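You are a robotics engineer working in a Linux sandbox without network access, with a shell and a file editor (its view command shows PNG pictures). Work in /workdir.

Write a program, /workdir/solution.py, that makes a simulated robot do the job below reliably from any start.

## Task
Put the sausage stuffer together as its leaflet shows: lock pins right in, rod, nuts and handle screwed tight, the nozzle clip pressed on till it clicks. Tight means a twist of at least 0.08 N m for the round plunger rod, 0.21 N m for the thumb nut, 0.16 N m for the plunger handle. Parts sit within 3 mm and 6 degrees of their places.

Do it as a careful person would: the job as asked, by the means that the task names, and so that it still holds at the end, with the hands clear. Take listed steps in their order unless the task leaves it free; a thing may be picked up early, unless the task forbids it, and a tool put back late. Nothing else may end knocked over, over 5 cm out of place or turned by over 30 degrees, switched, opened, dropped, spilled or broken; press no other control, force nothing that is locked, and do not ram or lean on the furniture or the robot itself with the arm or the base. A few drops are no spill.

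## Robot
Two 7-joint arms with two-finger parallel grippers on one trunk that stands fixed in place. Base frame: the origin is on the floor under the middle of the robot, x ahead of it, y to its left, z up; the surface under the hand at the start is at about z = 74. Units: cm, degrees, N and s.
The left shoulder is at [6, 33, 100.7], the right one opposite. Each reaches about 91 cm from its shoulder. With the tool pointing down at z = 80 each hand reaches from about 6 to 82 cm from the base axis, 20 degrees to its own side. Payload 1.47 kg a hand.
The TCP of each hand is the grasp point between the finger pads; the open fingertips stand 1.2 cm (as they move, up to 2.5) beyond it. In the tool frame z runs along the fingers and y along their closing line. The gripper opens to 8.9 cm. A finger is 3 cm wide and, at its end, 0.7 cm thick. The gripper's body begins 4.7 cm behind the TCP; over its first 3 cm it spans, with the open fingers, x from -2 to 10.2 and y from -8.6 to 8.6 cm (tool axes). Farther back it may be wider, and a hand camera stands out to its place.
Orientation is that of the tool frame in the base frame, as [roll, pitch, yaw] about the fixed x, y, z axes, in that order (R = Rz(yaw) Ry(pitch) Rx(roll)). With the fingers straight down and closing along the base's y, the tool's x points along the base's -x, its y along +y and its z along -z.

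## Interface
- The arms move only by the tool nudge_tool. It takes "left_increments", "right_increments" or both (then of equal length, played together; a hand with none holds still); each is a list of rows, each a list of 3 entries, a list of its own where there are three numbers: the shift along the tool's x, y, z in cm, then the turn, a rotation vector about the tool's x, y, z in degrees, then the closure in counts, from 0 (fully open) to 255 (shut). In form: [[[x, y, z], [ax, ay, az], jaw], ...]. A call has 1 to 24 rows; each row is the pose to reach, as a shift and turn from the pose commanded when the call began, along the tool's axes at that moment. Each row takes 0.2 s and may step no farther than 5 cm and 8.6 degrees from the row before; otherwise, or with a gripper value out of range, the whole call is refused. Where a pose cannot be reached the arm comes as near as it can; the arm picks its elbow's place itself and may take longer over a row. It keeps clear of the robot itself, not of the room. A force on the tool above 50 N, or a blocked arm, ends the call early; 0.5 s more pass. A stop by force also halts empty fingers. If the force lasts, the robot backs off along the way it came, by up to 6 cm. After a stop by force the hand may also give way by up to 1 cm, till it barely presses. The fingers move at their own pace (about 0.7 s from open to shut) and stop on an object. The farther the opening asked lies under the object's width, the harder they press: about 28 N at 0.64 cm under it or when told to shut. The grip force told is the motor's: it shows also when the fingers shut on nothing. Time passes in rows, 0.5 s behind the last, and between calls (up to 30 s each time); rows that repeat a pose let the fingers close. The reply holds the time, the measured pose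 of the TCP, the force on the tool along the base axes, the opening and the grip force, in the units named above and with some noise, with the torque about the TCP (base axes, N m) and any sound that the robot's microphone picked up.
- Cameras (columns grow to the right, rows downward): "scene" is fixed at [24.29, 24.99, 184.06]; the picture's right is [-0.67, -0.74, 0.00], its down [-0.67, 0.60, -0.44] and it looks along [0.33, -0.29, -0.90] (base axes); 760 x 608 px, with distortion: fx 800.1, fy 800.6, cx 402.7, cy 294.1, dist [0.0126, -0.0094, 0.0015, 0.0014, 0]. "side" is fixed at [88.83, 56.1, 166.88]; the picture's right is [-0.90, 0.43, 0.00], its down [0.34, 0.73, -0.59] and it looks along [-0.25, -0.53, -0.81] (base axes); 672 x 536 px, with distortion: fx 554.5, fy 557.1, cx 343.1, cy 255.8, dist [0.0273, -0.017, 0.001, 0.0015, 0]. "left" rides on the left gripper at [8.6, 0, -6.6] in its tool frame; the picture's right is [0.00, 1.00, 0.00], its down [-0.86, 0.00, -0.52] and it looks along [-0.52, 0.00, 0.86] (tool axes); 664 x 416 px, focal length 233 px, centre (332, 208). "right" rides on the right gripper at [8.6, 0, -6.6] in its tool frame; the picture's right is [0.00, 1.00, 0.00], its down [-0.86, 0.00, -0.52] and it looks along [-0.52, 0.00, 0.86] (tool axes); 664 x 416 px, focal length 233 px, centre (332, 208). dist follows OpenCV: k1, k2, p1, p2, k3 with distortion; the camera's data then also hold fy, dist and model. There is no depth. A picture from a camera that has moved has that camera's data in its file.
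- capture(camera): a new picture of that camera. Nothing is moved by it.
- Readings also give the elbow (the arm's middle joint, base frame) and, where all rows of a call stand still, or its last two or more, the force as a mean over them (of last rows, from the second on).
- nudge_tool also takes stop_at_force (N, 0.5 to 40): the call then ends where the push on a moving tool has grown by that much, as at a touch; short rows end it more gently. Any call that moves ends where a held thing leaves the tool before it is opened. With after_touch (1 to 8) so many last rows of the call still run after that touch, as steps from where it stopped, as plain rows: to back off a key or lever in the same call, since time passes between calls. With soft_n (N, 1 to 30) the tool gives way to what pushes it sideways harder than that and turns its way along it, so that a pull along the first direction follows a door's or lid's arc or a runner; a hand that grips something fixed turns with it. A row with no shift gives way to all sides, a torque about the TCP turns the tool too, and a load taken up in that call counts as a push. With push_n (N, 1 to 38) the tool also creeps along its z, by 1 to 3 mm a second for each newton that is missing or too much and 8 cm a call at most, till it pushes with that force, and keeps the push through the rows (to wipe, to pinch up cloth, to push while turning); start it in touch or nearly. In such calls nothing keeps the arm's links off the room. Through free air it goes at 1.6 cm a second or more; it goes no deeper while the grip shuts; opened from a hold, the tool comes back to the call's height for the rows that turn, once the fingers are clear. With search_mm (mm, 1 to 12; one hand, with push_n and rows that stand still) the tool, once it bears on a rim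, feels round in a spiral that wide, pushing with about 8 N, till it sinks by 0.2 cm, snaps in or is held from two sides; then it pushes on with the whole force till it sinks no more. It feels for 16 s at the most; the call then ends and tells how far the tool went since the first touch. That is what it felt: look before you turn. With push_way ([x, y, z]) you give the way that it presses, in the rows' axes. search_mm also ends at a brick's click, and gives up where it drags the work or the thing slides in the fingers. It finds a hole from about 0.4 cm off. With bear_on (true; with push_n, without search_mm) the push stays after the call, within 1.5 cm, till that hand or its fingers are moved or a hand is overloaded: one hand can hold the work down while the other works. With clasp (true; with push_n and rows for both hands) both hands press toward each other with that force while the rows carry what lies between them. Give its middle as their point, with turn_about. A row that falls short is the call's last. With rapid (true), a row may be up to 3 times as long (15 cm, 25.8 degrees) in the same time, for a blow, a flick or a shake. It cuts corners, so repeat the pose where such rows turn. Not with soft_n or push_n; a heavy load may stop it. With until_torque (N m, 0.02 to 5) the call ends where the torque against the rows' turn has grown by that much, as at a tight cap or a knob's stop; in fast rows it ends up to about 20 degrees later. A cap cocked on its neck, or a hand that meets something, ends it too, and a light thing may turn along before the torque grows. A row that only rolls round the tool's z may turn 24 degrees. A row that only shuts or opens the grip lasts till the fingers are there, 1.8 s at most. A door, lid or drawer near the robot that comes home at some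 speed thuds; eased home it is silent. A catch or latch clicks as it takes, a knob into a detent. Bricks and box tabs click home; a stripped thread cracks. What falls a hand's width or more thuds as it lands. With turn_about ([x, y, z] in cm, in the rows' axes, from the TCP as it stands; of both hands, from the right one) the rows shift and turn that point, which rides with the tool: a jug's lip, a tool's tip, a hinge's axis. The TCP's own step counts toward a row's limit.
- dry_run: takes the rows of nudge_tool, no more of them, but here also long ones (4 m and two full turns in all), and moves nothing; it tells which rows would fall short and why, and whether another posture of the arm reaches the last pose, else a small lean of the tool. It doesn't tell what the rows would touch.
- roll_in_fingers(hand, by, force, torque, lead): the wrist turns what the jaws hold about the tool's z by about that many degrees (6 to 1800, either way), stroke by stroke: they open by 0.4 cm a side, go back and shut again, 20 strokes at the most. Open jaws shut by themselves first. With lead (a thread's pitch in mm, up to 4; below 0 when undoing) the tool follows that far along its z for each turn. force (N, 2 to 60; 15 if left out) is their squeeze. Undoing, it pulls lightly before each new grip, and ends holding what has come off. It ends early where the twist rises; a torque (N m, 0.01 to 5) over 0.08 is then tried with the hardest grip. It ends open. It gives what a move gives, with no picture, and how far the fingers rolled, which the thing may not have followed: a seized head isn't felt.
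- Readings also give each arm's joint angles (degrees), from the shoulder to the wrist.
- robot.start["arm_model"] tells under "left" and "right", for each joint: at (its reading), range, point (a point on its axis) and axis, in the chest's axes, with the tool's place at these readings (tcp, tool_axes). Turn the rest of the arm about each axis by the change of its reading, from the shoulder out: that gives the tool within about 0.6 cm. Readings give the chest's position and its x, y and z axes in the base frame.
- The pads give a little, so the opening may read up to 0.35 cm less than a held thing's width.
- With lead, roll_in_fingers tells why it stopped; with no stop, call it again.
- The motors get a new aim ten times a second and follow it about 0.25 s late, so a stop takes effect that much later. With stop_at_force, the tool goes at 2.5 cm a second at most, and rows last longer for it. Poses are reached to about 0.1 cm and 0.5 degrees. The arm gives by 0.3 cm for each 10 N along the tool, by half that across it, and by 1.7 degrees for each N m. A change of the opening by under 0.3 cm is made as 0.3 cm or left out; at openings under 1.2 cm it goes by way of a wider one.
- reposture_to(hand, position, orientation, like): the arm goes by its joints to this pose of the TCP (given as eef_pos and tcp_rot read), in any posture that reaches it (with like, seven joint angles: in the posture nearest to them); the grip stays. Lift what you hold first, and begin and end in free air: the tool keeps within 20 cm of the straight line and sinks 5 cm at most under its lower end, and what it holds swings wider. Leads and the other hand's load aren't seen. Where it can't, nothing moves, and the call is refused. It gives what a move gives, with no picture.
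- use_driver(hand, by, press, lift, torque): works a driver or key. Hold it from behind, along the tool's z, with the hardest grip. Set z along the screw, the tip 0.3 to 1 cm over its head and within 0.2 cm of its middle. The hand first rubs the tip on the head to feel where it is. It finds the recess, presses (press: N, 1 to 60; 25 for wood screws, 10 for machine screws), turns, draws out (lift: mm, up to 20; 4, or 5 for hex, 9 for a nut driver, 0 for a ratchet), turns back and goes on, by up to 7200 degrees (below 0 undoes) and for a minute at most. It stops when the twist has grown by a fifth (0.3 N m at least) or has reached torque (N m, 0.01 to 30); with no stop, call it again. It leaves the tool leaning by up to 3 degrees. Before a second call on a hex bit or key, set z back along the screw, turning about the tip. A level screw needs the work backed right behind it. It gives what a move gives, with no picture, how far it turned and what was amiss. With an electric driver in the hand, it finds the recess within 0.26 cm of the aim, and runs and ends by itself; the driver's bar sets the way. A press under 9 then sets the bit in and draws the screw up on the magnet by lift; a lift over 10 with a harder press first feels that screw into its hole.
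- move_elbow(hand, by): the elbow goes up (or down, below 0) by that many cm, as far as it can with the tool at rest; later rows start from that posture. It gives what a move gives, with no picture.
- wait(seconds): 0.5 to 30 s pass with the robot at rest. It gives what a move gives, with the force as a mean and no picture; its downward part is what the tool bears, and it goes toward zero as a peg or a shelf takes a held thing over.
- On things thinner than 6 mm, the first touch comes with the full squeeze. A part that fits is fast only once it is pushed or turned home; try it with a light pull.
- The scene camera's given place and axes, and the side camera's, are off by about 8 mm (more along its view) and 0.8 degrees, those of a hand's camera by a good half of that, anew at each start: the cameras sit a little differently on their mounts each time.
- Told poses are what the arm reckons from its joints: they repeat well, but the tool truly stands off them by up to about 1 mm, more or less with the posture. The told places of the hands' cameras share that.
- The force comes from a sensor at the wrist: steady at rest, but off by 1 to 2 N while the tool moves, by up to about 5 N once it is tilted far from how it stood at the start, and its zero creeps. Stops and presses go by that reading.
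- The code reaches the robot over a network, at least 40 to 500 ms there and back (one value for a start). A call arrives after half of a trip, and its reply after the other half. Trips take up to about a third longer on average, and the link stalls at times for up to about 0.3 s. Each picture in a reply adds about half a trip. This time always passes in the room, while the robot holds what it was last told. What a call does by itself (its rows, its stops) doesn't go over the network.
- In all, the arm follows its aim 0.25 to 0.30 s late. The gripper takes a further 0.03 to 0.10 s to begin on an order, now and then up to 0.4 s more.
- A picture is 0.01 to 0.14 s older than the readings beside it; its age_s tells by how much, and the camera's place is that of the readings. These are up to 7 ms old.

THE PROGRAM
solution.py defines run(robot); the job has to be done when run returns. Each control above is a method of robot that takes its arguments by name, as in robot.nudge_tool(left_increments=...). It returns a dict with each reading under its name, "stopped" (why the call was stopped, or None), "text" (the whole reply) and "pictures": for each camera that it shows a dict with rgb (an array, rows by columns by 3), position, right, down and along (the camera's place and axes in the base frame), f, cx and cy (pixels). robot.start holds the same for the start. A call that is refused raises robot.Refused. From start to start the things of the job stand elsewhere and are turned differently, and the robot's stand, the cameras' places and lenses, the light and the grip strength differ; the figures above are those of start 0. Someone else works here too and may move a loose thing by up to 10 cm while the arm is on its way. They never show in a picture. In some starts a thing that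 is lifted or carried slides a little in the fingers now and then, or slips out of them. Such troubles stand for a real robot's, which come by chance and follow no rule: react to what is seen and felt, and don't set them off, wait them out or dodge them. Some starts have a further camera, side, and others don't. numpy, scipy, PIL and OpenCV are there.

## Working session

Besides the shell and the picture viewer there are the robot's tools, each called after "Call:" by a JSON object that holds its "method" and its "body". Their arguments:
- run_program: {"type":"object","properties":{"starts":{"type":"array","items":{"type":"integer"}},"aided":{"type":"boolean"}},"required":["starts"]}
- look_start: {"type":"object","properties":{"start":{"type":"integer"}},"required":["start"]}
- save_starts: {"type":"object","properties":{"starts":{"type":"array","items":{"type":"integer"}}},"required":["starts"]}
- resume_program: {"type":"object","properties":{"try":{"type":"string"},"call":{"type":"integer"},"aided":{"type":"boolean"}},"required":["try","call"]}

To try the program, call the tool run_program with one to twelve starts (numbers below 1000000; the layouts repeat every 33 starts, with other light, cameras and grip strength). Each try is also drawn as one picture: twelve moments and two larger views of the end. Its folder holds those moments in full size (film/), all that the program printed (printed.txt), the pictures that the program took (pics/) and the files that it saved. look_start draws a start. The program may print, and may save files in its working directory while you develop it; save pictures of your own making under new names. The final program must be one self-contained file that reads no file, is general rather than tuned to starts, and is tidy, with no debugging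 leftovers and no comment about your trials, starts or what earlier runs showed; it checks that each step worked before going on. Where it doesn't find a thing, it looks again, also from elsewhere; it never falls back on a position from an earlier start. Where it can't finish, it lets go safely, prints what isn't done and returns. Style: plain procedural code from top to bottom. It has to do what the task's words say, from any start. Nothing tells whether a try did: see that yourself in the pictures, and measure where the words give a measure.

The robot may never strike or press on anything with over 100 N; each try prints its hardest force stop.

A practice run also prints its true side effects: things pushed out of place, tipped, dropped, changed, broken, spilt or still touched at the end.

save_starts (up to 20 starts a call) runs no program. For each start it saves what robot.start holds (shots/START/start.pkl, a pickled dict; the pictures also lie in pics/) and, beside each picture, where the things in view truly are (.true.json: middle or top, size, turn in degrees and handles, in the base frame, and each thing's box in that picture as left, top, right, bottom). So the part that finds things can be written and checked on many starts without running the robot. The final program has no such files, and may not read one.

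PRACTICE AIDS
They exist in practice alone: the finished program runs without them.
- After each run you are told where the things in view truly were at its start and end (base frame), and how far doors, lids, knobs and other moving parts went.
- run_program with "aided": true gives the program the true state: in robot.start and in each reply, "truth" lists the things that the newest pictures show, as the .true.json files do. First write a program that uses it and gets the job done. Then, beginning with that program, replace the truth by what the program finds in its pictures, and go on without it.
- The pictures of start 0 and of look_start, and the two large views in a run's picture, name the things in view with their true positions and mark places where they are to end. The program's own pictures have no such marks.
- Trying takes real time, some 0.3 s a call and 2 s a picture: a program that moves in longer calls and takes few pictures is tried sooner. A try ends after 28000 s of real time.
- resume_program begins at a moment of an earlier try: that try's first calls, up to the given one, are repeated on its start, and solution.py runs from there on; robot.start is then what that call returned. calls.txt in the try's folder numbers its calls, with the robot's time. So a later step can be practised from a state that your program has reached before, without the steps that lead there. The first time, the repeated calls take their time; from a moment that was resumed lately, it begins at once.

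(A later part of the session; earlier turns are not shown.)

View /workdir/tmp/a.png

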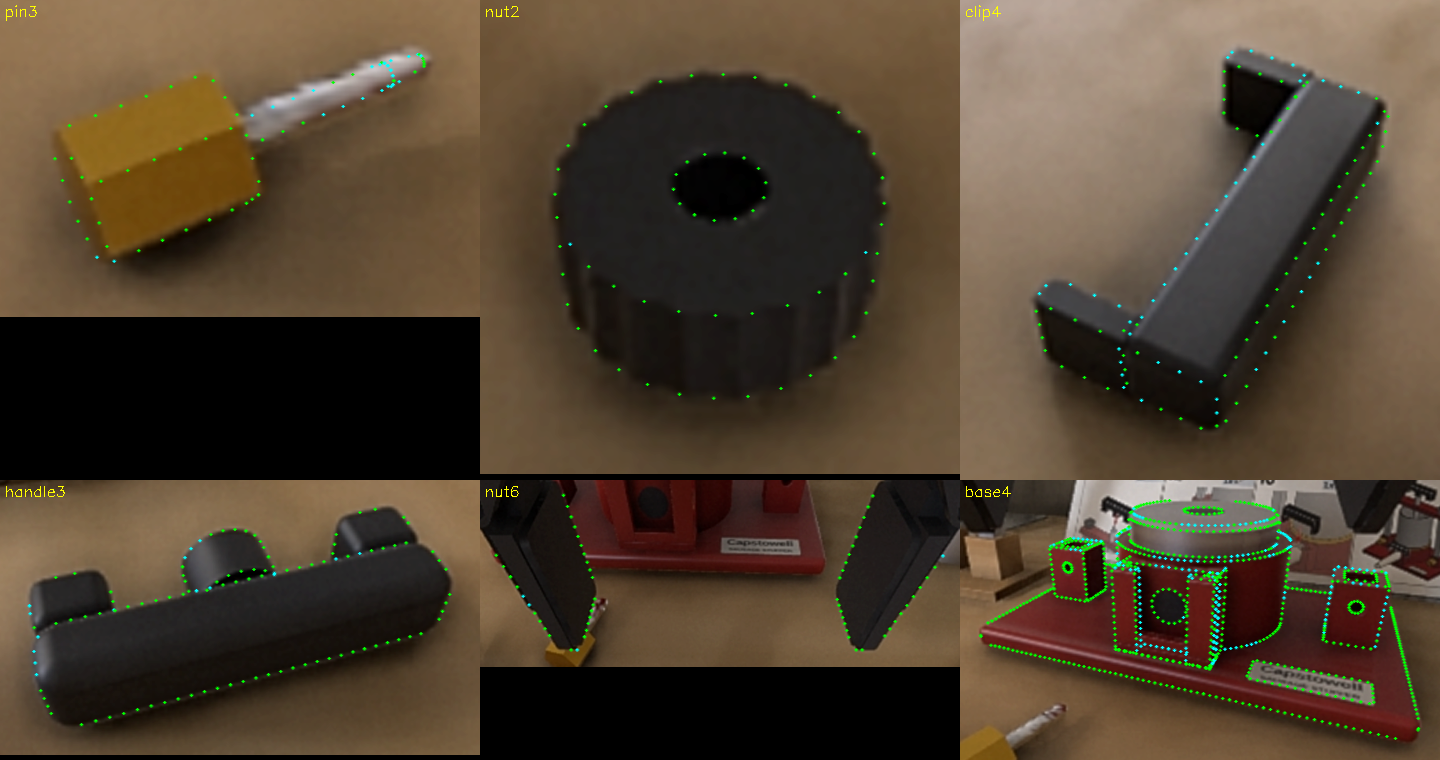

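```bash
cd /workdir; ls; ls src dev runs tmp | head -100; cat src/00_head.py src/10_geom.py
```

```text
dev
pics
runs
shots
solution.py
src
start0
tmp
dev:
a.py
b.py
c.py
col.py
e.py
k.py
m.py
meas.py
meas1.py
meas2.py
models0.py
tr.py
x0.py

runs:
003_start0
004_start2
005_start2
005_start5
005_start9

src:
00_head.py
10_geom.py
30_vision.py

tmp:
D.pkl
a.png
b.png
"""Assemble the sausage stuffer in the order of its leaflet.

Every part is described by a few boxes and tubes. The hand cameras find the parts by
fitting these shapes to the edges in their pictures, and the same shapes keep the
hands and arms clear of things. Units: cm, degrees, N. Poses are 4 x 4 matrices.
"""
import itertools

import cv2
import numpy as np
from scipy.spatial.transform import Rotation

HANDS = ("left", "right")
OTHER = {"left": "right", "right": "left"}


# ---------------------------------------------------------------- poses

def shift(x=0.0, y=0.0, z=0.0):
    pose = np.eye(4)
    pose[:3, 3] = x, y, z
    return pose


def turn(x=0.0, y=0.0, z=0.0):
    """The pose that turns by a rotation vector."""
    pose = np.eye(4)
    angle = np.sqrt(x * x + y * y + z * z)
    if angle > 1e-9:
        cross = np.array([[0, -z, y], [z, 0, -x], [-y, x, 0]]) / angle
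        angle = np.radians(angle)
        pose[:3, :3] += np.sin(angle) * cross + (1 - np.cos(angle)) * cross @ cross
    return pose


def inverse(pose):
    back = np.eye(4)
    back[:3, :3] = pose[:3, :3].T
    back[:3, 3] = -pose[:3, :3].T @ pose[:3, 3]
    return back


def apply(pose, points):
    return np.asarray(points, float) @ pose[:3, :3].T + pose[:3, 3]


def stepped(pose, step):
    """A pose after a shift and a turn, six numbers along its own axes."""
    return pose @ shift(*step[:3]) @ turn(*step[3:])


def step_between(start, end):
    change = inverse(start) @ end
    return np.r_[change[:3, 3], Rotation.from_matrix(change[:3, :3]).as_rotvec(degrees=True)]


def unit(vectors):
    vectors = np.asarray(vectors, float)
    return vectors / (np.linalg.norm(vectors, axis=-1, keepdims=True) + 1e-12)


def heading(vector):
    return np.degrees(np.arctan2(vector[1], vector[0]))


def wrapped(angle, period=360.0):
    return (angle + period / 2) % period - period / 2


def angle_between(one, two):
    return np.degrees(np.arccos(np.clip(unit(one) @ unit(two), -1, 1)))


# ---------------------------------------------------------------- shapes
# A shape holds points on its edges and the solids it is made of. An edge point is a row of
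# place, tangent, the normals of its two faces, the radius of its rounding, and its colour.
# A solid is a row of its inverse pose, half sizes, outer radius and bore radius.

STEEL, RED, YELLOW, BLUE, BLACK, WHITE = range(6)
EDGE_STEP = 0.3


def edge_rows(place, tangent, first, second, radius, colour):
    rows = np.zeros((len(place), 14))
    rows[:, 0:3], rows[:, 3:6], rows[:, 6:9], rows[:, 9:12] = place, tangent, first, second
    rows[:, 12], rows[:, 13] = radius, colour
    return rows


def straight_edge(start, end, first, second, radius, colour):
    start, end = np.array(start, float), np.array(end, float)
    count = max(2, int(np.linalg.norm(end - start) / EDGE_STEP))
    share = (np.arange(count)[:, None] + 0.5) / count
    radius = np.interp(share[:, 0], (0, 1), np.broadcast_to(radius, 2))
    return edge_rows(start + share * (end - start), unit(end - start), first, second, radius, colour)


def round_edge(radius, height, side, face, colour):
    """A circle about z between a wall whose normal is side * outward and a level face."""
    count = max(14, int(2 * np.pi * radius / EDGE_STEP))
    angle = np.arange(count) * 2 * np.pi / count
    out = np.c_[np.cos(angle), np.sin(angle), np.zeros(count)]
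    wall = side * out if side else (0, 0, face)
    return edge_rows(radius * out + (0, 0, height), np.cross((0, 0, 1), out), wall, (0, 0, face), 0, colour)


def shape(edges, middle=None, half=None, radius=99.0, bore=0.0):
    solids = np.zeros((0, 17))
    if half is not None:
        solids = np.r_[shift(*-np.array(middle, float))[:3].ravel(), half, radius, bore][None]
    return {"edges": np.vstack(edges) if edges else np.zeros((0, 14)), "solids": solids}


def box(xs, ys, zs, colour=None, bevel=0.0):
    """A box between these limits. Without a colour it only takes up room."""
    limits = np.sort(np.array([xs, ys, zs], float))
    middle, half = limits.mean(1), np.diff(limits)[:, 0] / 2
    edges = []
    for along, one, two in itertools.product(range(3) if colour is not None else (), (-1, 1), (-1, 1)):
        axes = np.roll(np.eye(3), -along, 0) * [[1], [one], [two]]
        corner, reach = middle + (axes[1] + axes[2]) * (half - bevel), axes[0] * (half - bevel)
        edges.append(straight_edge(corner - reach, corner + reach, axes[1], axes[2], bevel, colour))
    return shape(edges, middle, half - 0.3 * bevel)


def tube(radius, low, high, colour=None, bore=0.0, top=None):
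    """A cylinder about z; with top, a cone that ends at that radius."""
    top = radius if top is None else top
    edges = []
    if colour is not None:
        edges = [round_edge(radius, low, 1, -1, colour), round_edge(top, high, 1, 1, colour),
                 straight_edge((0, 0, low), (0, 0, high), 0, 0, (radius, top), colour),
                 straight_edge((0, 0, high), (0, 0, low), 0, 0, (top, radius), colour)]
        if bore:
            edges += [round_edge(bore, low, -1, -1, colour), round_edge(bore, high, -1, 1, colour)]
    least = min(radius, top)
    return shape(edges, (0, 0, (low + high) / 2), (least, least, (high - low) / 2), least, bore)


def hexagon(flats, low, high, colour):
    """A six-sided prism about z with two corners on the y axis."""
    edges = []
    for angle in range(0, 360, 60):
        spin, side = turn(z=angle), flats / 2 / np.sqrt(3)
        face, next_face = spin[:3, 0], turn(z=angle + 60)[:3, 0]
        a, b, c, d = apply(spin, [(flats / 2, y, z) for z in (low, high) for y in (-side, side)])
        edges += [straight_edge(a, b, face, (0, 0, -1), 0, colour), straight_edge(c, d, face, (0, 0, 1), 0, colour),
                  straight_edge(b, d, face, next_face, 0, colour)]
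    return shape(edges, (0, 0, (low + high) / 2), (flats / 2, flats / 2, (high - low) / 2), flats / 2)


def spot(radius, height=0.0, face=1):
    """The rim of a hole or a round mark on a face that looks along face * z."""
    return shape([round_edge(radius, height, 0, face, STEEL)])


def patch(xs, ys, height):
    """The rim of a square hole or a label on a face that looks along z."""
    corners = [(xs[i], ys[j], height) for i, j in ((0, 0), (1, 0), (1, 1), (0, 1))]
    return shape([straight_edge(corners[k - 1], corners[k], (0, 0, 1), (0, 0, 1), 0, STEEL) for k in range(4)])


def moved_solids(solids, pose):
    solids = solids.copy()
    solids[:, :12] = (solids[:, :12].reshape(-1, 3, 4) @ inverse(pose)).reshape(-1, 12)
    return solids


def moved(model, pose):
    edges = model["edges"].copy()
    edges[:, :12] = (edges[:, :12].reshape(-1, 4, 3) @ pose[:3, :3].T).reshape(-1, 12)
    edges[:, :3] += pose[:3, 3]
    return {"edges": edges, "solids": moved_solids(model["solids"], pose)}


def joined(*models):
    return {key: np.vstack([model[key] for model in models]) for key in ("edges", "solids")}


def into_solids(solids, points):
    frames = solids[:, :12].reshape(-1, 3, 4)
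    return frames[:, :, :3] @ np.asarray(points, float).T + frames[:, :, 3:]


def distances(solids, points):
    """How far each point is from the nearest solid; below zero inside."""
    if not len(solids):
        return np.full(len(points), 99.0)
    local = into_solids(solids, points)
    radial = np.hypot(local[:, 0], local[:, 1])
    over = np.abs(local) - solids[:, 12:15, None]
    is_tube = solids[:, 15] < 99
    bore = np.where(solids[:, 16] > 0, solids[:, 16], -99)
    over[is_tube, 0] = np.maximum(radial - solids[:, 15, None], bore[:, None] - radial)[is_tube]
    over[is_tube, 1] = -99
    return (np.linalg.norm(np.maximum(over, 0), axis=1) + np.minimum(over.max(1), 0)).min(0)


def hidden(solids, eye, points, margin=0.04, beyond=1.0):
    """Which sight lines from the eye to the points pass through a solid."""
    if not len(solids) or not len(points):
        return np.zeros(len(points), bool)
    start = into_solids(solids, [eye])
    way = into_solids(solids, points) - start + 1e-9
    half = solids[:, 12:15, None] - margin
    one, two = (-half - start) / way, (half - start) / way
    enter = np.maximum(np.minimum(one, two).max(1), 0)
    leave = np.minimum(np.maximum(one, two).min(1), beyond)
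    flat = way[:, 0] ** 2 + way[:, 1] ** 2
    middle = -(start[:, 0] * way[:, 0] + start[:, 1] * way[:, 1]) / flat
    miss = start[:, 0] ** 2 + start[:, 1] ** 2 - middle ** 2 * flat
    outer = np.sqrt(np.maximum((solids[:, 15, None] - margin) ** 2 - miss, 0) / flat)
    inner = np.sqrt(np.maximum((solids[:, 16, None] + margin) ** 2 - miss, 0) / flat)
    enter, leave = np.maximum(enter, middle - outer), np.minimum(leave, middle + outer)
    in_bore = (solids[:, 16, None] > 0) & (enter > middle - inner) & (leave < middle + inner)
    return ((enter < leave) & ~in_bore).any(0)
```

```bash
cd /workdir; cat src/30_vision.py; cat dev/models0.py
```

```text
# ---------------------------------------------------------------- pictures
# A view holds a hand camera's picture, the tool's pose and the opening when it was taken.

MOUNT = shift(8.62, 0, -6.6) @ turn(y=-31.1) @ turn(z=90)
mounts = {hand: MOUNT for hand in HANDS}
wood_tints = {}


def ramp(values, zero, one):
    return np.clip((values - zero) / (one - zero), 0, 1)


def tints(rgb):
    """Red over green, green over blue and brightness, all as logarithms."""
    logs = np.log(cv2.GaussianBlur(rgb.astype(np.float32), (0, 0), 0.6) + 6)
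    return logs[..., 0] - logs[..., 1], logs[..., 1] - logs[..., 2], logs[..., 1]


def learn_wood(hand, picture):
    """The bench fills most of the first picture; all colours are judged against it."""
    warm, yellow, _ = (plane[40:230, 130:530].ravel() for plane in tints(picture["rgb"]))
    tint = np.median(warm), np.median(yellow)
    for width in (0.15, 0.1, 0.06):
        near = np.hypot(warm - tint[0], yellow - tint[1]) < width
        tint = np.median(warm[near]), np.median(yellow[near])
    wood_tints[hand] = tint


def colour_maps(hand, rgb):
    """For each colour of the kit, how much each pixel looks like it."""
    warm, yellow, light = tints(rgb)
    warm, yellow = warm - wood_tints[hand][0], yellow - wood_tints[hand][1]
    wood = (np.hypot(warm, yellow) < 0.11).astype(np.float32)
    level = np.median(light[wood > 0]) if wood.sum() > 500 else np.percentile(light, 70)
    total, weight = (cv2.resize(cv2.GaussianBlur(cv2.resize(plane, (42, 26), interpolation=cv2.INTER_AREA), (0, 0), 3),
                                wood.shape[::-1]) for plane in (wood * light, wood))
    light = light - (total + 0.05 * level) / (weight + 0.05)
    red = ramp(warm, 0.15, 0.55) * ramp(yellow, 0.4, 0.15)
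    blue = ramp(-warm - yellow, 0.7, 1.2)
    black = ramp(-light - yellow, 0.6, 1.3) * ramp(warm, 0.3, 0.12) * (1 - blue)
    white = ramp(-yellow, 0.1, 0.26) * ramp(light, -0.35, 0.05) * ramp(warm, 0.15, 0) * (1 - blue)
    return np.dstack([0 * red, red, ramp(yellow, 0.15, 0.65), blue, black, white]).astype(np.float32)


def make_view(hand, picture, tool, width):
    rgb = cv2.GaussianBlur(picture["rgb"].astype(np.float32), (0, 0), 0.5)
    shades = np.dstack([rgb.mean(2), 1.6 * (rgb[..., 0] - rgb[..., 1]), 1.6 * (rgb[..., 1] - rgb[..., 2])])
    return {"hand": hand, "tool": tool, "width": width, "shades": shades, "colours": colour_maps(hand, picture["rgb"]),
            "f": picture["f"], "centre": np.array([picture["cx"], picture["cy"]]) - 0.5}


def camera_of(view):
    return view["tool"] @ mounts[view["hand"]]


def pixels_of(view, seen):
    """The pixels of points that are given in the camera's axes."""
    return view["centre"] + view["f"] * seen[..., :2] / np.maximum(seen[..., 2:], 0.1)


def sample(image, pixels):
    flat = pixels.reshape(len(pixels), -1, 2).astype(np.float32)
    values = cv2.remap(image, flat, None, cv2.INTER_LINEAR, borderMode=cv2.BORDER_REPLICATE)
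    return values.reshape(pixels.shape[:-1] + image.shape[2:])


def outline(view, model, pose, others, camera=None, thin=1):
    """The model's edge points that the camera can see, with their outward normals in the picture."""
    into_camera = inverse(camera_of(view) if camera is None else camera) @ pose
    eye = inverse(into_camera)[:3, 3]
    edges = model["edges"][::thin]
    sight = unit(eye - edges[:, :3])
    first, second = (edges[:, 6:9] * sight).sum(1), (edges[:, 9:12] * sight).sum(1)
    smooth = ~edges[:, 6:12].any(1)
    rim = smooth | ((first > 0) != (second > 0))
    keep = rim | ((np.minimum(first, second) > 0.15) & (edges[:, 12] < 0.12))
    edges, sight, rim, smooth = edges[keep], sight[keep], rim[keep], smooth[keep]
    faces = edges[:, 6:9] + edges[:, 9:12]
    out = unit(np.cross(edges[:, 3:6], sight))
    out[(out * faces).sum(1) < 0] *= -1
    square = np.cross(edges[:, 3:6], np.cross(eye - edges[:, :3], edges[:, 3:6]))
    lean = np.minimum(edges[:, 12:13] / np.linalg.norm(square, axis=1, keepdims=True), 0.99)
    out = np.sqrt(1 - lean ** 2) * out + lean * unit(square)
    points = edges[:, :3] + edges[:, 12:13] * np.where(rim[:, None], out, unit(faces))
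    seen = apply(into_camera, points)
    pixels = pixels_of(view, seen)
    along = pixels_of(view, apply(into_camera, points + 0.01 * edges[:, 3:6])) - pixels
    normals = unit(along[:, ::-1] * (1, -1))
    normals[(normals * (pixels_of(view, apply(into_camera, points + 0.01 * out)) - pixels)).sum(1) < 0] *= -1
    keep = (seen[:, 2] > 1) & (pixels > 4).all(1) & (pixels < np.array(view["shades"].shape[1::-1]) - 5).all(1)
    keep &= np.linalg.norm(np.cross(edges[:, 3:6], sight), axis=1) > 0.25
    keep[keep] = ~hidden(model["solids"], eye, points[keep] + 0.03 * sight[keep])
    keep[keep] = ~hidden(moved_solids(others, inverse(pose)), eye, points[keep] + 0.2 * sight[keep], margin=-0.03)
    free = rim.copy()
    free[keep] &= ~hidden(model["solids"], eye, points[keep] + 0.12 * out[keep], beyond=3)
    return {"points": points[keep], "pixels": pixels[keep], "normals": normals[keep], "free": free[keep],
            "colour": np.where(free, edges[:, 13], STEEL)[keep].astype(int)}


def match_edges(view, edge, reach):
    """For each edge point, where along its normal the picture has an edge, and how clear that is."""
    offsets = np.arange(-reach - 2, reach + 2.1, 0.5)
    across = edge["normals"][:, None, ::-1] * (1, -1)
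    line = edge["pixels"][:, None] + offsets[:, None] * edge["normals"][:, None]
    shades = sum(sample(view["shades"], line + side * across) for side in (-1.2, 0, 1.2)) / 3
    slope = np.linalg.norm(shades[:, 2:] - shades[:, :-2], axis=2)
    peak = (slope[:, 3:-3] >= slope[:, 2:-4]) & (slope[:, 3:-3] > slope[:, 4:-2])
    sharp = slope[:, 3:-3] - 0.35 * (slope[:, :-6] + slope[:, 6:])
    clear = np.maximum(sharp, 0) / (shades[:, 4:-4, 0] + 12)
    clear = clear / (clear + 0.06)
    for colour in set(edge["colour"]) - {STEEL}:
        rows = edge["colour"] == colour
        likeness = sample(np.ascontiguousarray(view["colours"][..., colour]), line[rows])
        clear[rows] *= 0.3 + 0.9 * np.clip(likeness[:, :-8] - likeness[:, 8:], -0.2, 0.8)
    best = (peak * clear * np.exp(-0.5 * (offsets[4:-4] / reach) ** 2)).argmax(1)
    rows = np.arange(len(best))
    before, at, after = (slope[rows, best + k] for k in (2, 3, 4))
    fine = np.clip(0.25 * (after - before) / np.maximum(2 * at - before - after, 1e-6), -0.25, 0.25)
    return offsets[4:-4][best] + fine, (peak * clear)[rows, best]


def fit(scenes, spread, reaches=(6, 4, 3, 2, 2)):
    """Find the numbers that bring modelled edges onto the pictured ones.

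    scenes(numbers) lists (view, camera, model, pose, other solids); the numbers are expected
    within their spread of zero. Returns them, the share of edges met, and their count.
    """
    spread = np.asarray(spread, float)
    numbers, share, count = np.zeros(len(spread)), 0.0, 0
    for reach in reaches:
        now = scenes(numbers)
        nudged = [scenes(numbers + 1e-3 * row) for row in np.eye(len(spread))]
        slopes, misses, weights = [], [], []
        for index, (view, camera, model, pose, others) in enumerate(now):
            edge = outline(view, model, pose, others, camera)
            if len(edge["points"]) < 4:
                continue
            miss, clear = match_edges(view, edge, reach)
            moves = [pixels_of(view, apply(inverse(scene[index][1]) @ scene[index][3], edge["points"])) - edge["pixels"]
                     for scene in nudged]
            slopes.append((np.array(moves) * edge["normals"]).sum(2).T / 1e-3)
            misses.append(miss)
            weights.append(clear ** 2)
        if not slopes:
            return numbers, 0.0, 0
        slopes, misses, weights = np.vstack(slopes), np.hstack(misses), np.hstack(weights)
        step = np.zeros(len(spread))
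        for scale in np.linspace(reach, max(0.5, reach / 5), 5):
            trust = weights / (1 + ((misses - slopes @ step) / scale) ** 2) ** 2
            step = np.linalg.solve((slopes.T * trust) @ slopes + np.diag(spread ** -2), slopes.T @ (trust * misses) - numbers / spread ** 2)
        numbers = numbers + step
        share = np.mean(ramp(np.sqrt(weights), 0.15, 0.5) * ramp(abs(misses - slopes @ step), 1.6, 0.8))
        count = len(misses)
    return numbers, share, count
FRONT = turn(y=-90)   # z of a sub-shape looks along -x
def fingertip(width): return 1.2 + np.sqrt(5.5**2 - (width/2 - 0.9)**2) - 4.204
def m_base(d):
    P=[box((d['px0'],d['px0']+13.2),(-10.8,10.8),(0,d['ph']),RED,d['pb']),
       tube(d['pr'],d['ph'],d['pz'],RED), tube(4.0,d['pz'],7.4-d['ch'],STEEL), tube(4.0,7.4-d['ch'],7.4,None,top=d['dr']), spot(d['dr'],7.4), spot(d['sp'],7.4),
       patch((d['lx0'],d['lx1']),(d['ly0'],d['ly1']),d['ph'])]
    for s in (-1,1):
        y=s*d['sy']; o=d['so']; i=d['si']
        P+=[box((-o,o),(y-o,y+o),(d['ph'],d['sz']),RED),patch((-i,i),(y-i,y+i),d['sz']),moved(spot(d['hr'],o),shift(0,y,d['hz'])@FRONT)]
        P+=[box((d['x2'],d['x3']),(s*d['u'],s*d['w']),(d['z0'],d['z1']),RED),box((d['x1'],d['x2']),(s*d['v'],s*d['w']),(d['z0'],d['z1']),RED)]
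    P+=[box((d['x0'],d['x1']),(-d['w'],d['w']),(d['ph'],d['z1']),RED),box((d['x1'],d['x3']),(-d['w'],d['w']),(d['ph'],d['z0']),RED),moved(spot(d['or'],-d['x1']),shift(0,0,d['oz'])@FRONT)]
    return joined(*P)
D_base=dict(px0=-7.2,ph=1.0,pb=0.25,pr=4.7,pz=5.8,ch=0.25,dr=3.75,sp=1.0,lx0=-6.6,lx1=-4.6,ly0=-9.4,ly1=-4.2,sy=8.2,so=1.2,si=0.75,sz=4.0,hr=0.35,hz=2.8,x0=-4.2,x1=-5.0,x2=-5.6,x3=-6.2,u=1.4,v=1.9,w=2.45,z0=1.8,z1=5.5,**{'or':1.0},oz=3.7)
def m_fingers(d,width):
    t=fingertip(width)+d['tip']
    P=[]
    for s in (-1,1):
        y=width/2+d['gap']
        P+=[box((-d['fw'],d['fw']),(s*y,s*(y+d['ft'])),(t-d['fl'],t),BLACK),box((-0.8,0.8),(s*(y+0.6),s*(y+1.3)),(t-4,t-0.9)),box((-1.45,1.45),(s*(y+0.2),s*(y+1.7)),(t-7,t-3.6))]
    return joined(*P)
D_fing=dict(tip=0,gap=0,fw=1.5,ft=0.6,fl=4.0)
D_base.update({'px0': -6.6, 'ph': 1.4, 'pb': 0.3, 'pr': 4.684, 'pz': 5.984, 'ch': 0.232, 'dr': 3.796, 'sp': 1.071, 'lx0': -6.101, 'lx1': -4.458, 'ly0': -9.104, 'ly1': -4.076, 'sy': 8.184, 'so': 1.2, 'si': 0.725, 'sz': 4.769, 'hr': 0.312, 'hz': 3.572, 'x0': -4.003, 'x1': -5.005, 'x2': -5.522, 'x3': -5.998, 'u': 1.244, 'v': 1.899, 'w': 2.383, 'z0': 1.8, 'z1': 5.689, 'or': 0.863, 'oz': 3.783})
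D=dict(D_base); D.update(D_fing)
D.update(pin_f=1.6,pin_h=2.2,pin_r=.25,pin_l=4.7,nut_r=1.47,nut_h=1.8,nut_b=.42,
 cl_l=2.95,cl_w=.7,cl_t=1.2,cl_g=.45,cl_h=2.8,cl_b=.1,
 h_l=4.8,h_w=1.1,h_z=1.6,h_t=3.2,h_b=.45,h_f=1.8,h_fb=.4,h_r=1.1,h_o=.32,
 n_R=1.8,n_t=.4,n_r0=1.15,n_r1=.75,n_l=9.2,n_b=.55,
 p_R=3.95,p_z1=1.0,p_r=3.3,p_z2=2.0,p_h=1.2,p_z3=3.4,p_s=.3,p_z4=4.6,
 g_R=4.7,g_r=4.05,g_h=.6,s_R=4.0,s_r=3.35,s_h=.8,b_R=4.35,b_r=4.05,b_h=10.0,
 x_l=9.8,x_w=1.6,x_h=1.4,x_e=8.2,x_r=.48,x_c=.8,x_b=.05,
 k_l=7.4,k_w=3.0,k_h=.8,k_o=1.35,k_i=.85,k_z=3.8,k_p=5.0,po_w=.7,po_z=16.4,po_t=19.1,po_s=.4,r_r=.7,r_z=11.5,r_t=12.7,r_s=.3)
ALONG=turn(y=90)
def m_pin(d): return moved(joined(hexagon(d['pin_f'],0,d['pin_h'],YELLOW),tube(d['pin_r'],d['pin_h'],d['pin_l'],STEEL)),ALONG)
def m_nut(d): return joined(tube(d['nut_r'],0,d['nut_h'],BLACK),spot(d['nut_b'],d['nut_h']))
def m_clip(d):
    w=(-d['cl_w'],d['cl_w'])
    return joined(box(w,(-d['cl_l'],d['cl_l']),(0,d['cl_t']),BLACK,d['cl_b']),*[box(w,(s*d['cl_l'],s*(d['cl_l']-d['cl_g'])),(d['cl_t']-d['cl_h'],0),BLACK,d['cl_b']) for s in (-1,1)])
def m_handle(d):
    w=(-d['h_w'],d['h_w'])
    return joined(box(w,(-d['h_l'],d['h_l']),(d['h_z'],d['h_t']),BLACK,d['h_b']),tube(d['h_r'],0,d['h_z'],BLACK),spot(d['h_o'],0,-1),*[box(w,(s*d['h_l'],s*(d['h_l']-d['h_f'])),(0,d['h_z']),BLACK,d['h_fb']) for s in (-1,1)])
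def m_nozzle(d): return moved(joined(tube(d['n_R'],0,d['n_t'],WHITE),tube(d['n_r0'],d['n_t'],d['n_l'],WHITE,top=d['n_r1']),spot(d['n_b'],d['n_l'])),FRONT)
def m_piston(d): return joined(tube(d['p_R'],0,d['p_z1'],WHITE),tube(d['p_r'],d['p_z1'],d['p_z2'],WHITE),tube(d['p_h'],d['p_z2'],d['p_z3'],WHITE),tube(d['p_s'],d['p_z3'],d['p_z4'],STEEL))
def m_gasket(d): return tube(d['g_R'],0,d['g_h'],YELLOW,d['g_r'])
def m_seal(d): return tube(d['s_R'],0,d['s_h'],BLUE,d['s_r'])
def m_barrel(d): return tube(d['b_R'],0,d['b_h'],STEEL,d['b_r'])
def m_bar(d): return joined(box((-d['x_w'],d['x_w']),(-d['x_l'],d['x_l']),(0,d['x_h']),RED,d['x_b']),spot(d['x_c'],d['x_h']),*[moved(spot(d['x_r'],d['x_h']),shift(0,s*d['x_e'])) for s in (-1,1)])
def m_post(d): w=(-d['po_w'],d['po_w']); return joined(box(w,w,(0,d['po_z']),STEEL),tube(d['po_s'],d['po_z'],d['po_t'],STEEL))
def m_rod(d): return joined(tube(d['r_r'],0,d['r_z'],STEEL),tube(d['r_s'],d['r_z'],d['r_t'],STEEL))
def m_rack(d):
    o=(-d['k_o'],d['k_o']); i=(-d['k_i'],d['k_i'])
    cup=joined(box(o,o,(d['k_h'],d['k_z']),STEEL),patch(i,i,d['k_z']))
    return joined(box((-d['k_w'],d['k_w']),(-d['k_l'],d['k_l']),(0,d['k_h']),STEEL),*[moved(cup,shift(0,s*d['k_p'])) for s in (-1,0,1)],*[moved(m_post(d),shift(0,s*d['k_p'],.8)) for s in (-1,1)],moved(m_rod(d),shift(0,0,.8)))
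D.update({'px0': -6.547, 'ph': 1.52, 'pb': 0.672, 'pr': 4.687, 'pz': 5.982, 'ch': 0.236, 'dr': 3.794, 'sp': 1.069, 'lx0': -6.102, 'lx1': -4.462, 'ly0': -9.096, 'ly1': -4.074, 'sy': 8.179, 'so': 1.2, 'si': 0.726, 'sz': 4.765, 'hr': 0.312, 'hz': 3.571, 'x0': -3.988, 'x1': -4.999, 'x2': -5.518, 'x3': -5.995, 'u': 1.243, 'v': 1.898, 'w': 2.38, 'z0': 1.528, 'z1': 5.684, 'or': 0.864, 'oz': 3.776, 'tip': 0.116, 'gap': 0.023, 'fw': 1.462, 'ft': 0.777, 'fl': 4.0, 'pin_f': 1.627, 'pin_h': 2.001, 'pin_r': 0.164, 'pin_l': 4.918, 'nut_r': 1.464, 'nut_h': 1.745, 'nut_b': 0.413, 'cl_l': 2.923, 'cl_w': 0.587, 'cl_t': 1.323, 'cl_g': 0.459, 'cl_h': 2.679, 'cl_b': -0.046, 'h_l': 4.712, 'h_w': 0.995, 'h_z': 1.411, 'h_t': 3.114, 'h_b': 0.393, 'h_f': 1.808, 'h_fb': 0.478, 'h_r': 1.077, 'h_o': 0.316, 'n_R': 1.806, 'n_t': 0.415, 'n_r0': 1.177, 'n_r1': 0.833, 'n_l': 9.215, 'n_b': 0.645, 'p_R': 4.003, 'p_z1': 0.823, 'p_r': 3.28, 'p_z2': 1.783, 'p_h': 1.204, 'p_z3': 3.248, 'p_s': 0.213, 'p_z4': 4.577, 'g_R': 4.734, 'g_r': 4.093, 'g_h': 0.531, 's_R': 4.008, 's_r': 3.335, 's_h': 0.753, 'b_R': 4.368, 'b_r': 4.08, 'b_h': 9.981, 'x_l': 9.856, 'x_w': 1.62, 'x_h': 1.359, 'x_e': 8.249, 'x_r': 0.499, 'x_c': 0.796, 'x_b': 0.074, 'k_l': 7.446, 'k_w': 3.43, 'k_h': 0.824, 'k_o': 1.371, 'k_i': 0.839, 'k_z': 3.981, 'k_p': 4.998, 'po_w': 0.685, 'po_z': 16.441, 'po_t': 19.012, 'po_s': 0.356, 'r_r': 0.715, 'r_z': 11.378, 'r_t': 12.68, 'r_s': 0.233})

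D.update(pb=0.3,pz0=0.1,pin_r=.25,pin_t=.15,pin_m=4.2,pin_l=5.0,pin_h=2.0,nut_z=.5,nut_c=.9,cl_b=.1,cl_w=.7,cl_t=1.2,cl_h=2.8,cl_v=.7,tip=0,gap=0,fw=1.5,ft=.55,f0=.65,fr=.3,p_s=.28,r_s=.28,h_w=1.1,h_v=1.1,h_t=3.2,h_z=1.5,h_l=4.8,p_c=.1)
D_base['pz0']=0; D_fing.update(f0=0,fr=0)
_mb=m_base
def m_base(d):
    m=_mb(d); a=box((d['px0'],d['px0']+13.2),(-10.8,10.8),(0,d['ph']),RED,d['pb']); n=len(a['edges'])
    return joined(box((d['px0'],-d['px0']),(-10.8,10.8),(d['pz0'],d['ph']),RED,d['pb']),{'edges':m['edges'][n:],'solids':m['solids'][1:]})
def m_pin(d): return moved(joined(hexagon(d['pin_f'],0,d['pin_h'],YELLOW),tube(d['pin_r'],d['pin_h'],d['pin_m'],STEEL),tube(d['pin_r'],d['pin_m'],d['pin_l'],STEEL,top=d['pin_t'])),ALONG)
def m_nut(d): return joined(tube(d['nut_r'],d['nut_z'],d['nut_h'],BLACK),tube(d['nut_c'],0,d['nut_z'],BLACK),spot(d['nut_b'],d['nut_h']))
def m_clip(d):
    return joined(box((-d['cl_w'],d['cl_w']),(-d['cl_l'],d['cl_l']),(0,d['cl_t']),BLACK,d['cl_b']),*[box((-d['cl_v'],d['cl_v']),(s*d['cl_l'],s*(d['cl_l']-d['cl_g'])),(d['cl_t']-d['cl_h'],0),BLACK,d['cl_b']) for s in (-1,1)])
def m_handle(d):
    return joined(box((-d['h_w'],d['h_w']),(-d['h_l'],d['h_l']),(d['h_z'],d['h_t']),BLACK,d['h_b']),tube(d['h_r'],0,d['h_z'],BLACK),spot(d['h_o'],0,-1),*[box((-d['h_v'],d['h_v']),(s*d['h_l'],s*(d['h_l']-d['h_f'])),(0,d['h_z']),BLACK,d['h_fb']) for s in (-1,1)])
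_mf=m_fingers
def m_pads(d,width):
    t=fingertip(width)+d['tip']; y=width/2+d['gap']; w=d['fw']; r=d['fr']; E=[]
    for s in (-1,1):
        E+=[straight_edge((-w,s*y,t-3.4),(-w,s*y,t-.4),(0,-s,0),(-1,0,0),0,BLACK),straight_edge((-1.1,s*y,t),(1.1,s*y,t),(0,-s,0),(0,0,1),0,BLACK),
            straight_edge((w-r,s*(y+.05),t-r),(w-r,s*(y+.45),t-r),(1,0,0),(0,0,1),r,BLACK)]
        if width>8: E+=[straight_edge((w,s*(y+d['f0']),t-3.4),(w,s*(y+d['ft']),t-.4),(0,s,0),(1,0,0),0,BLACK)]
    return shape(E)
```

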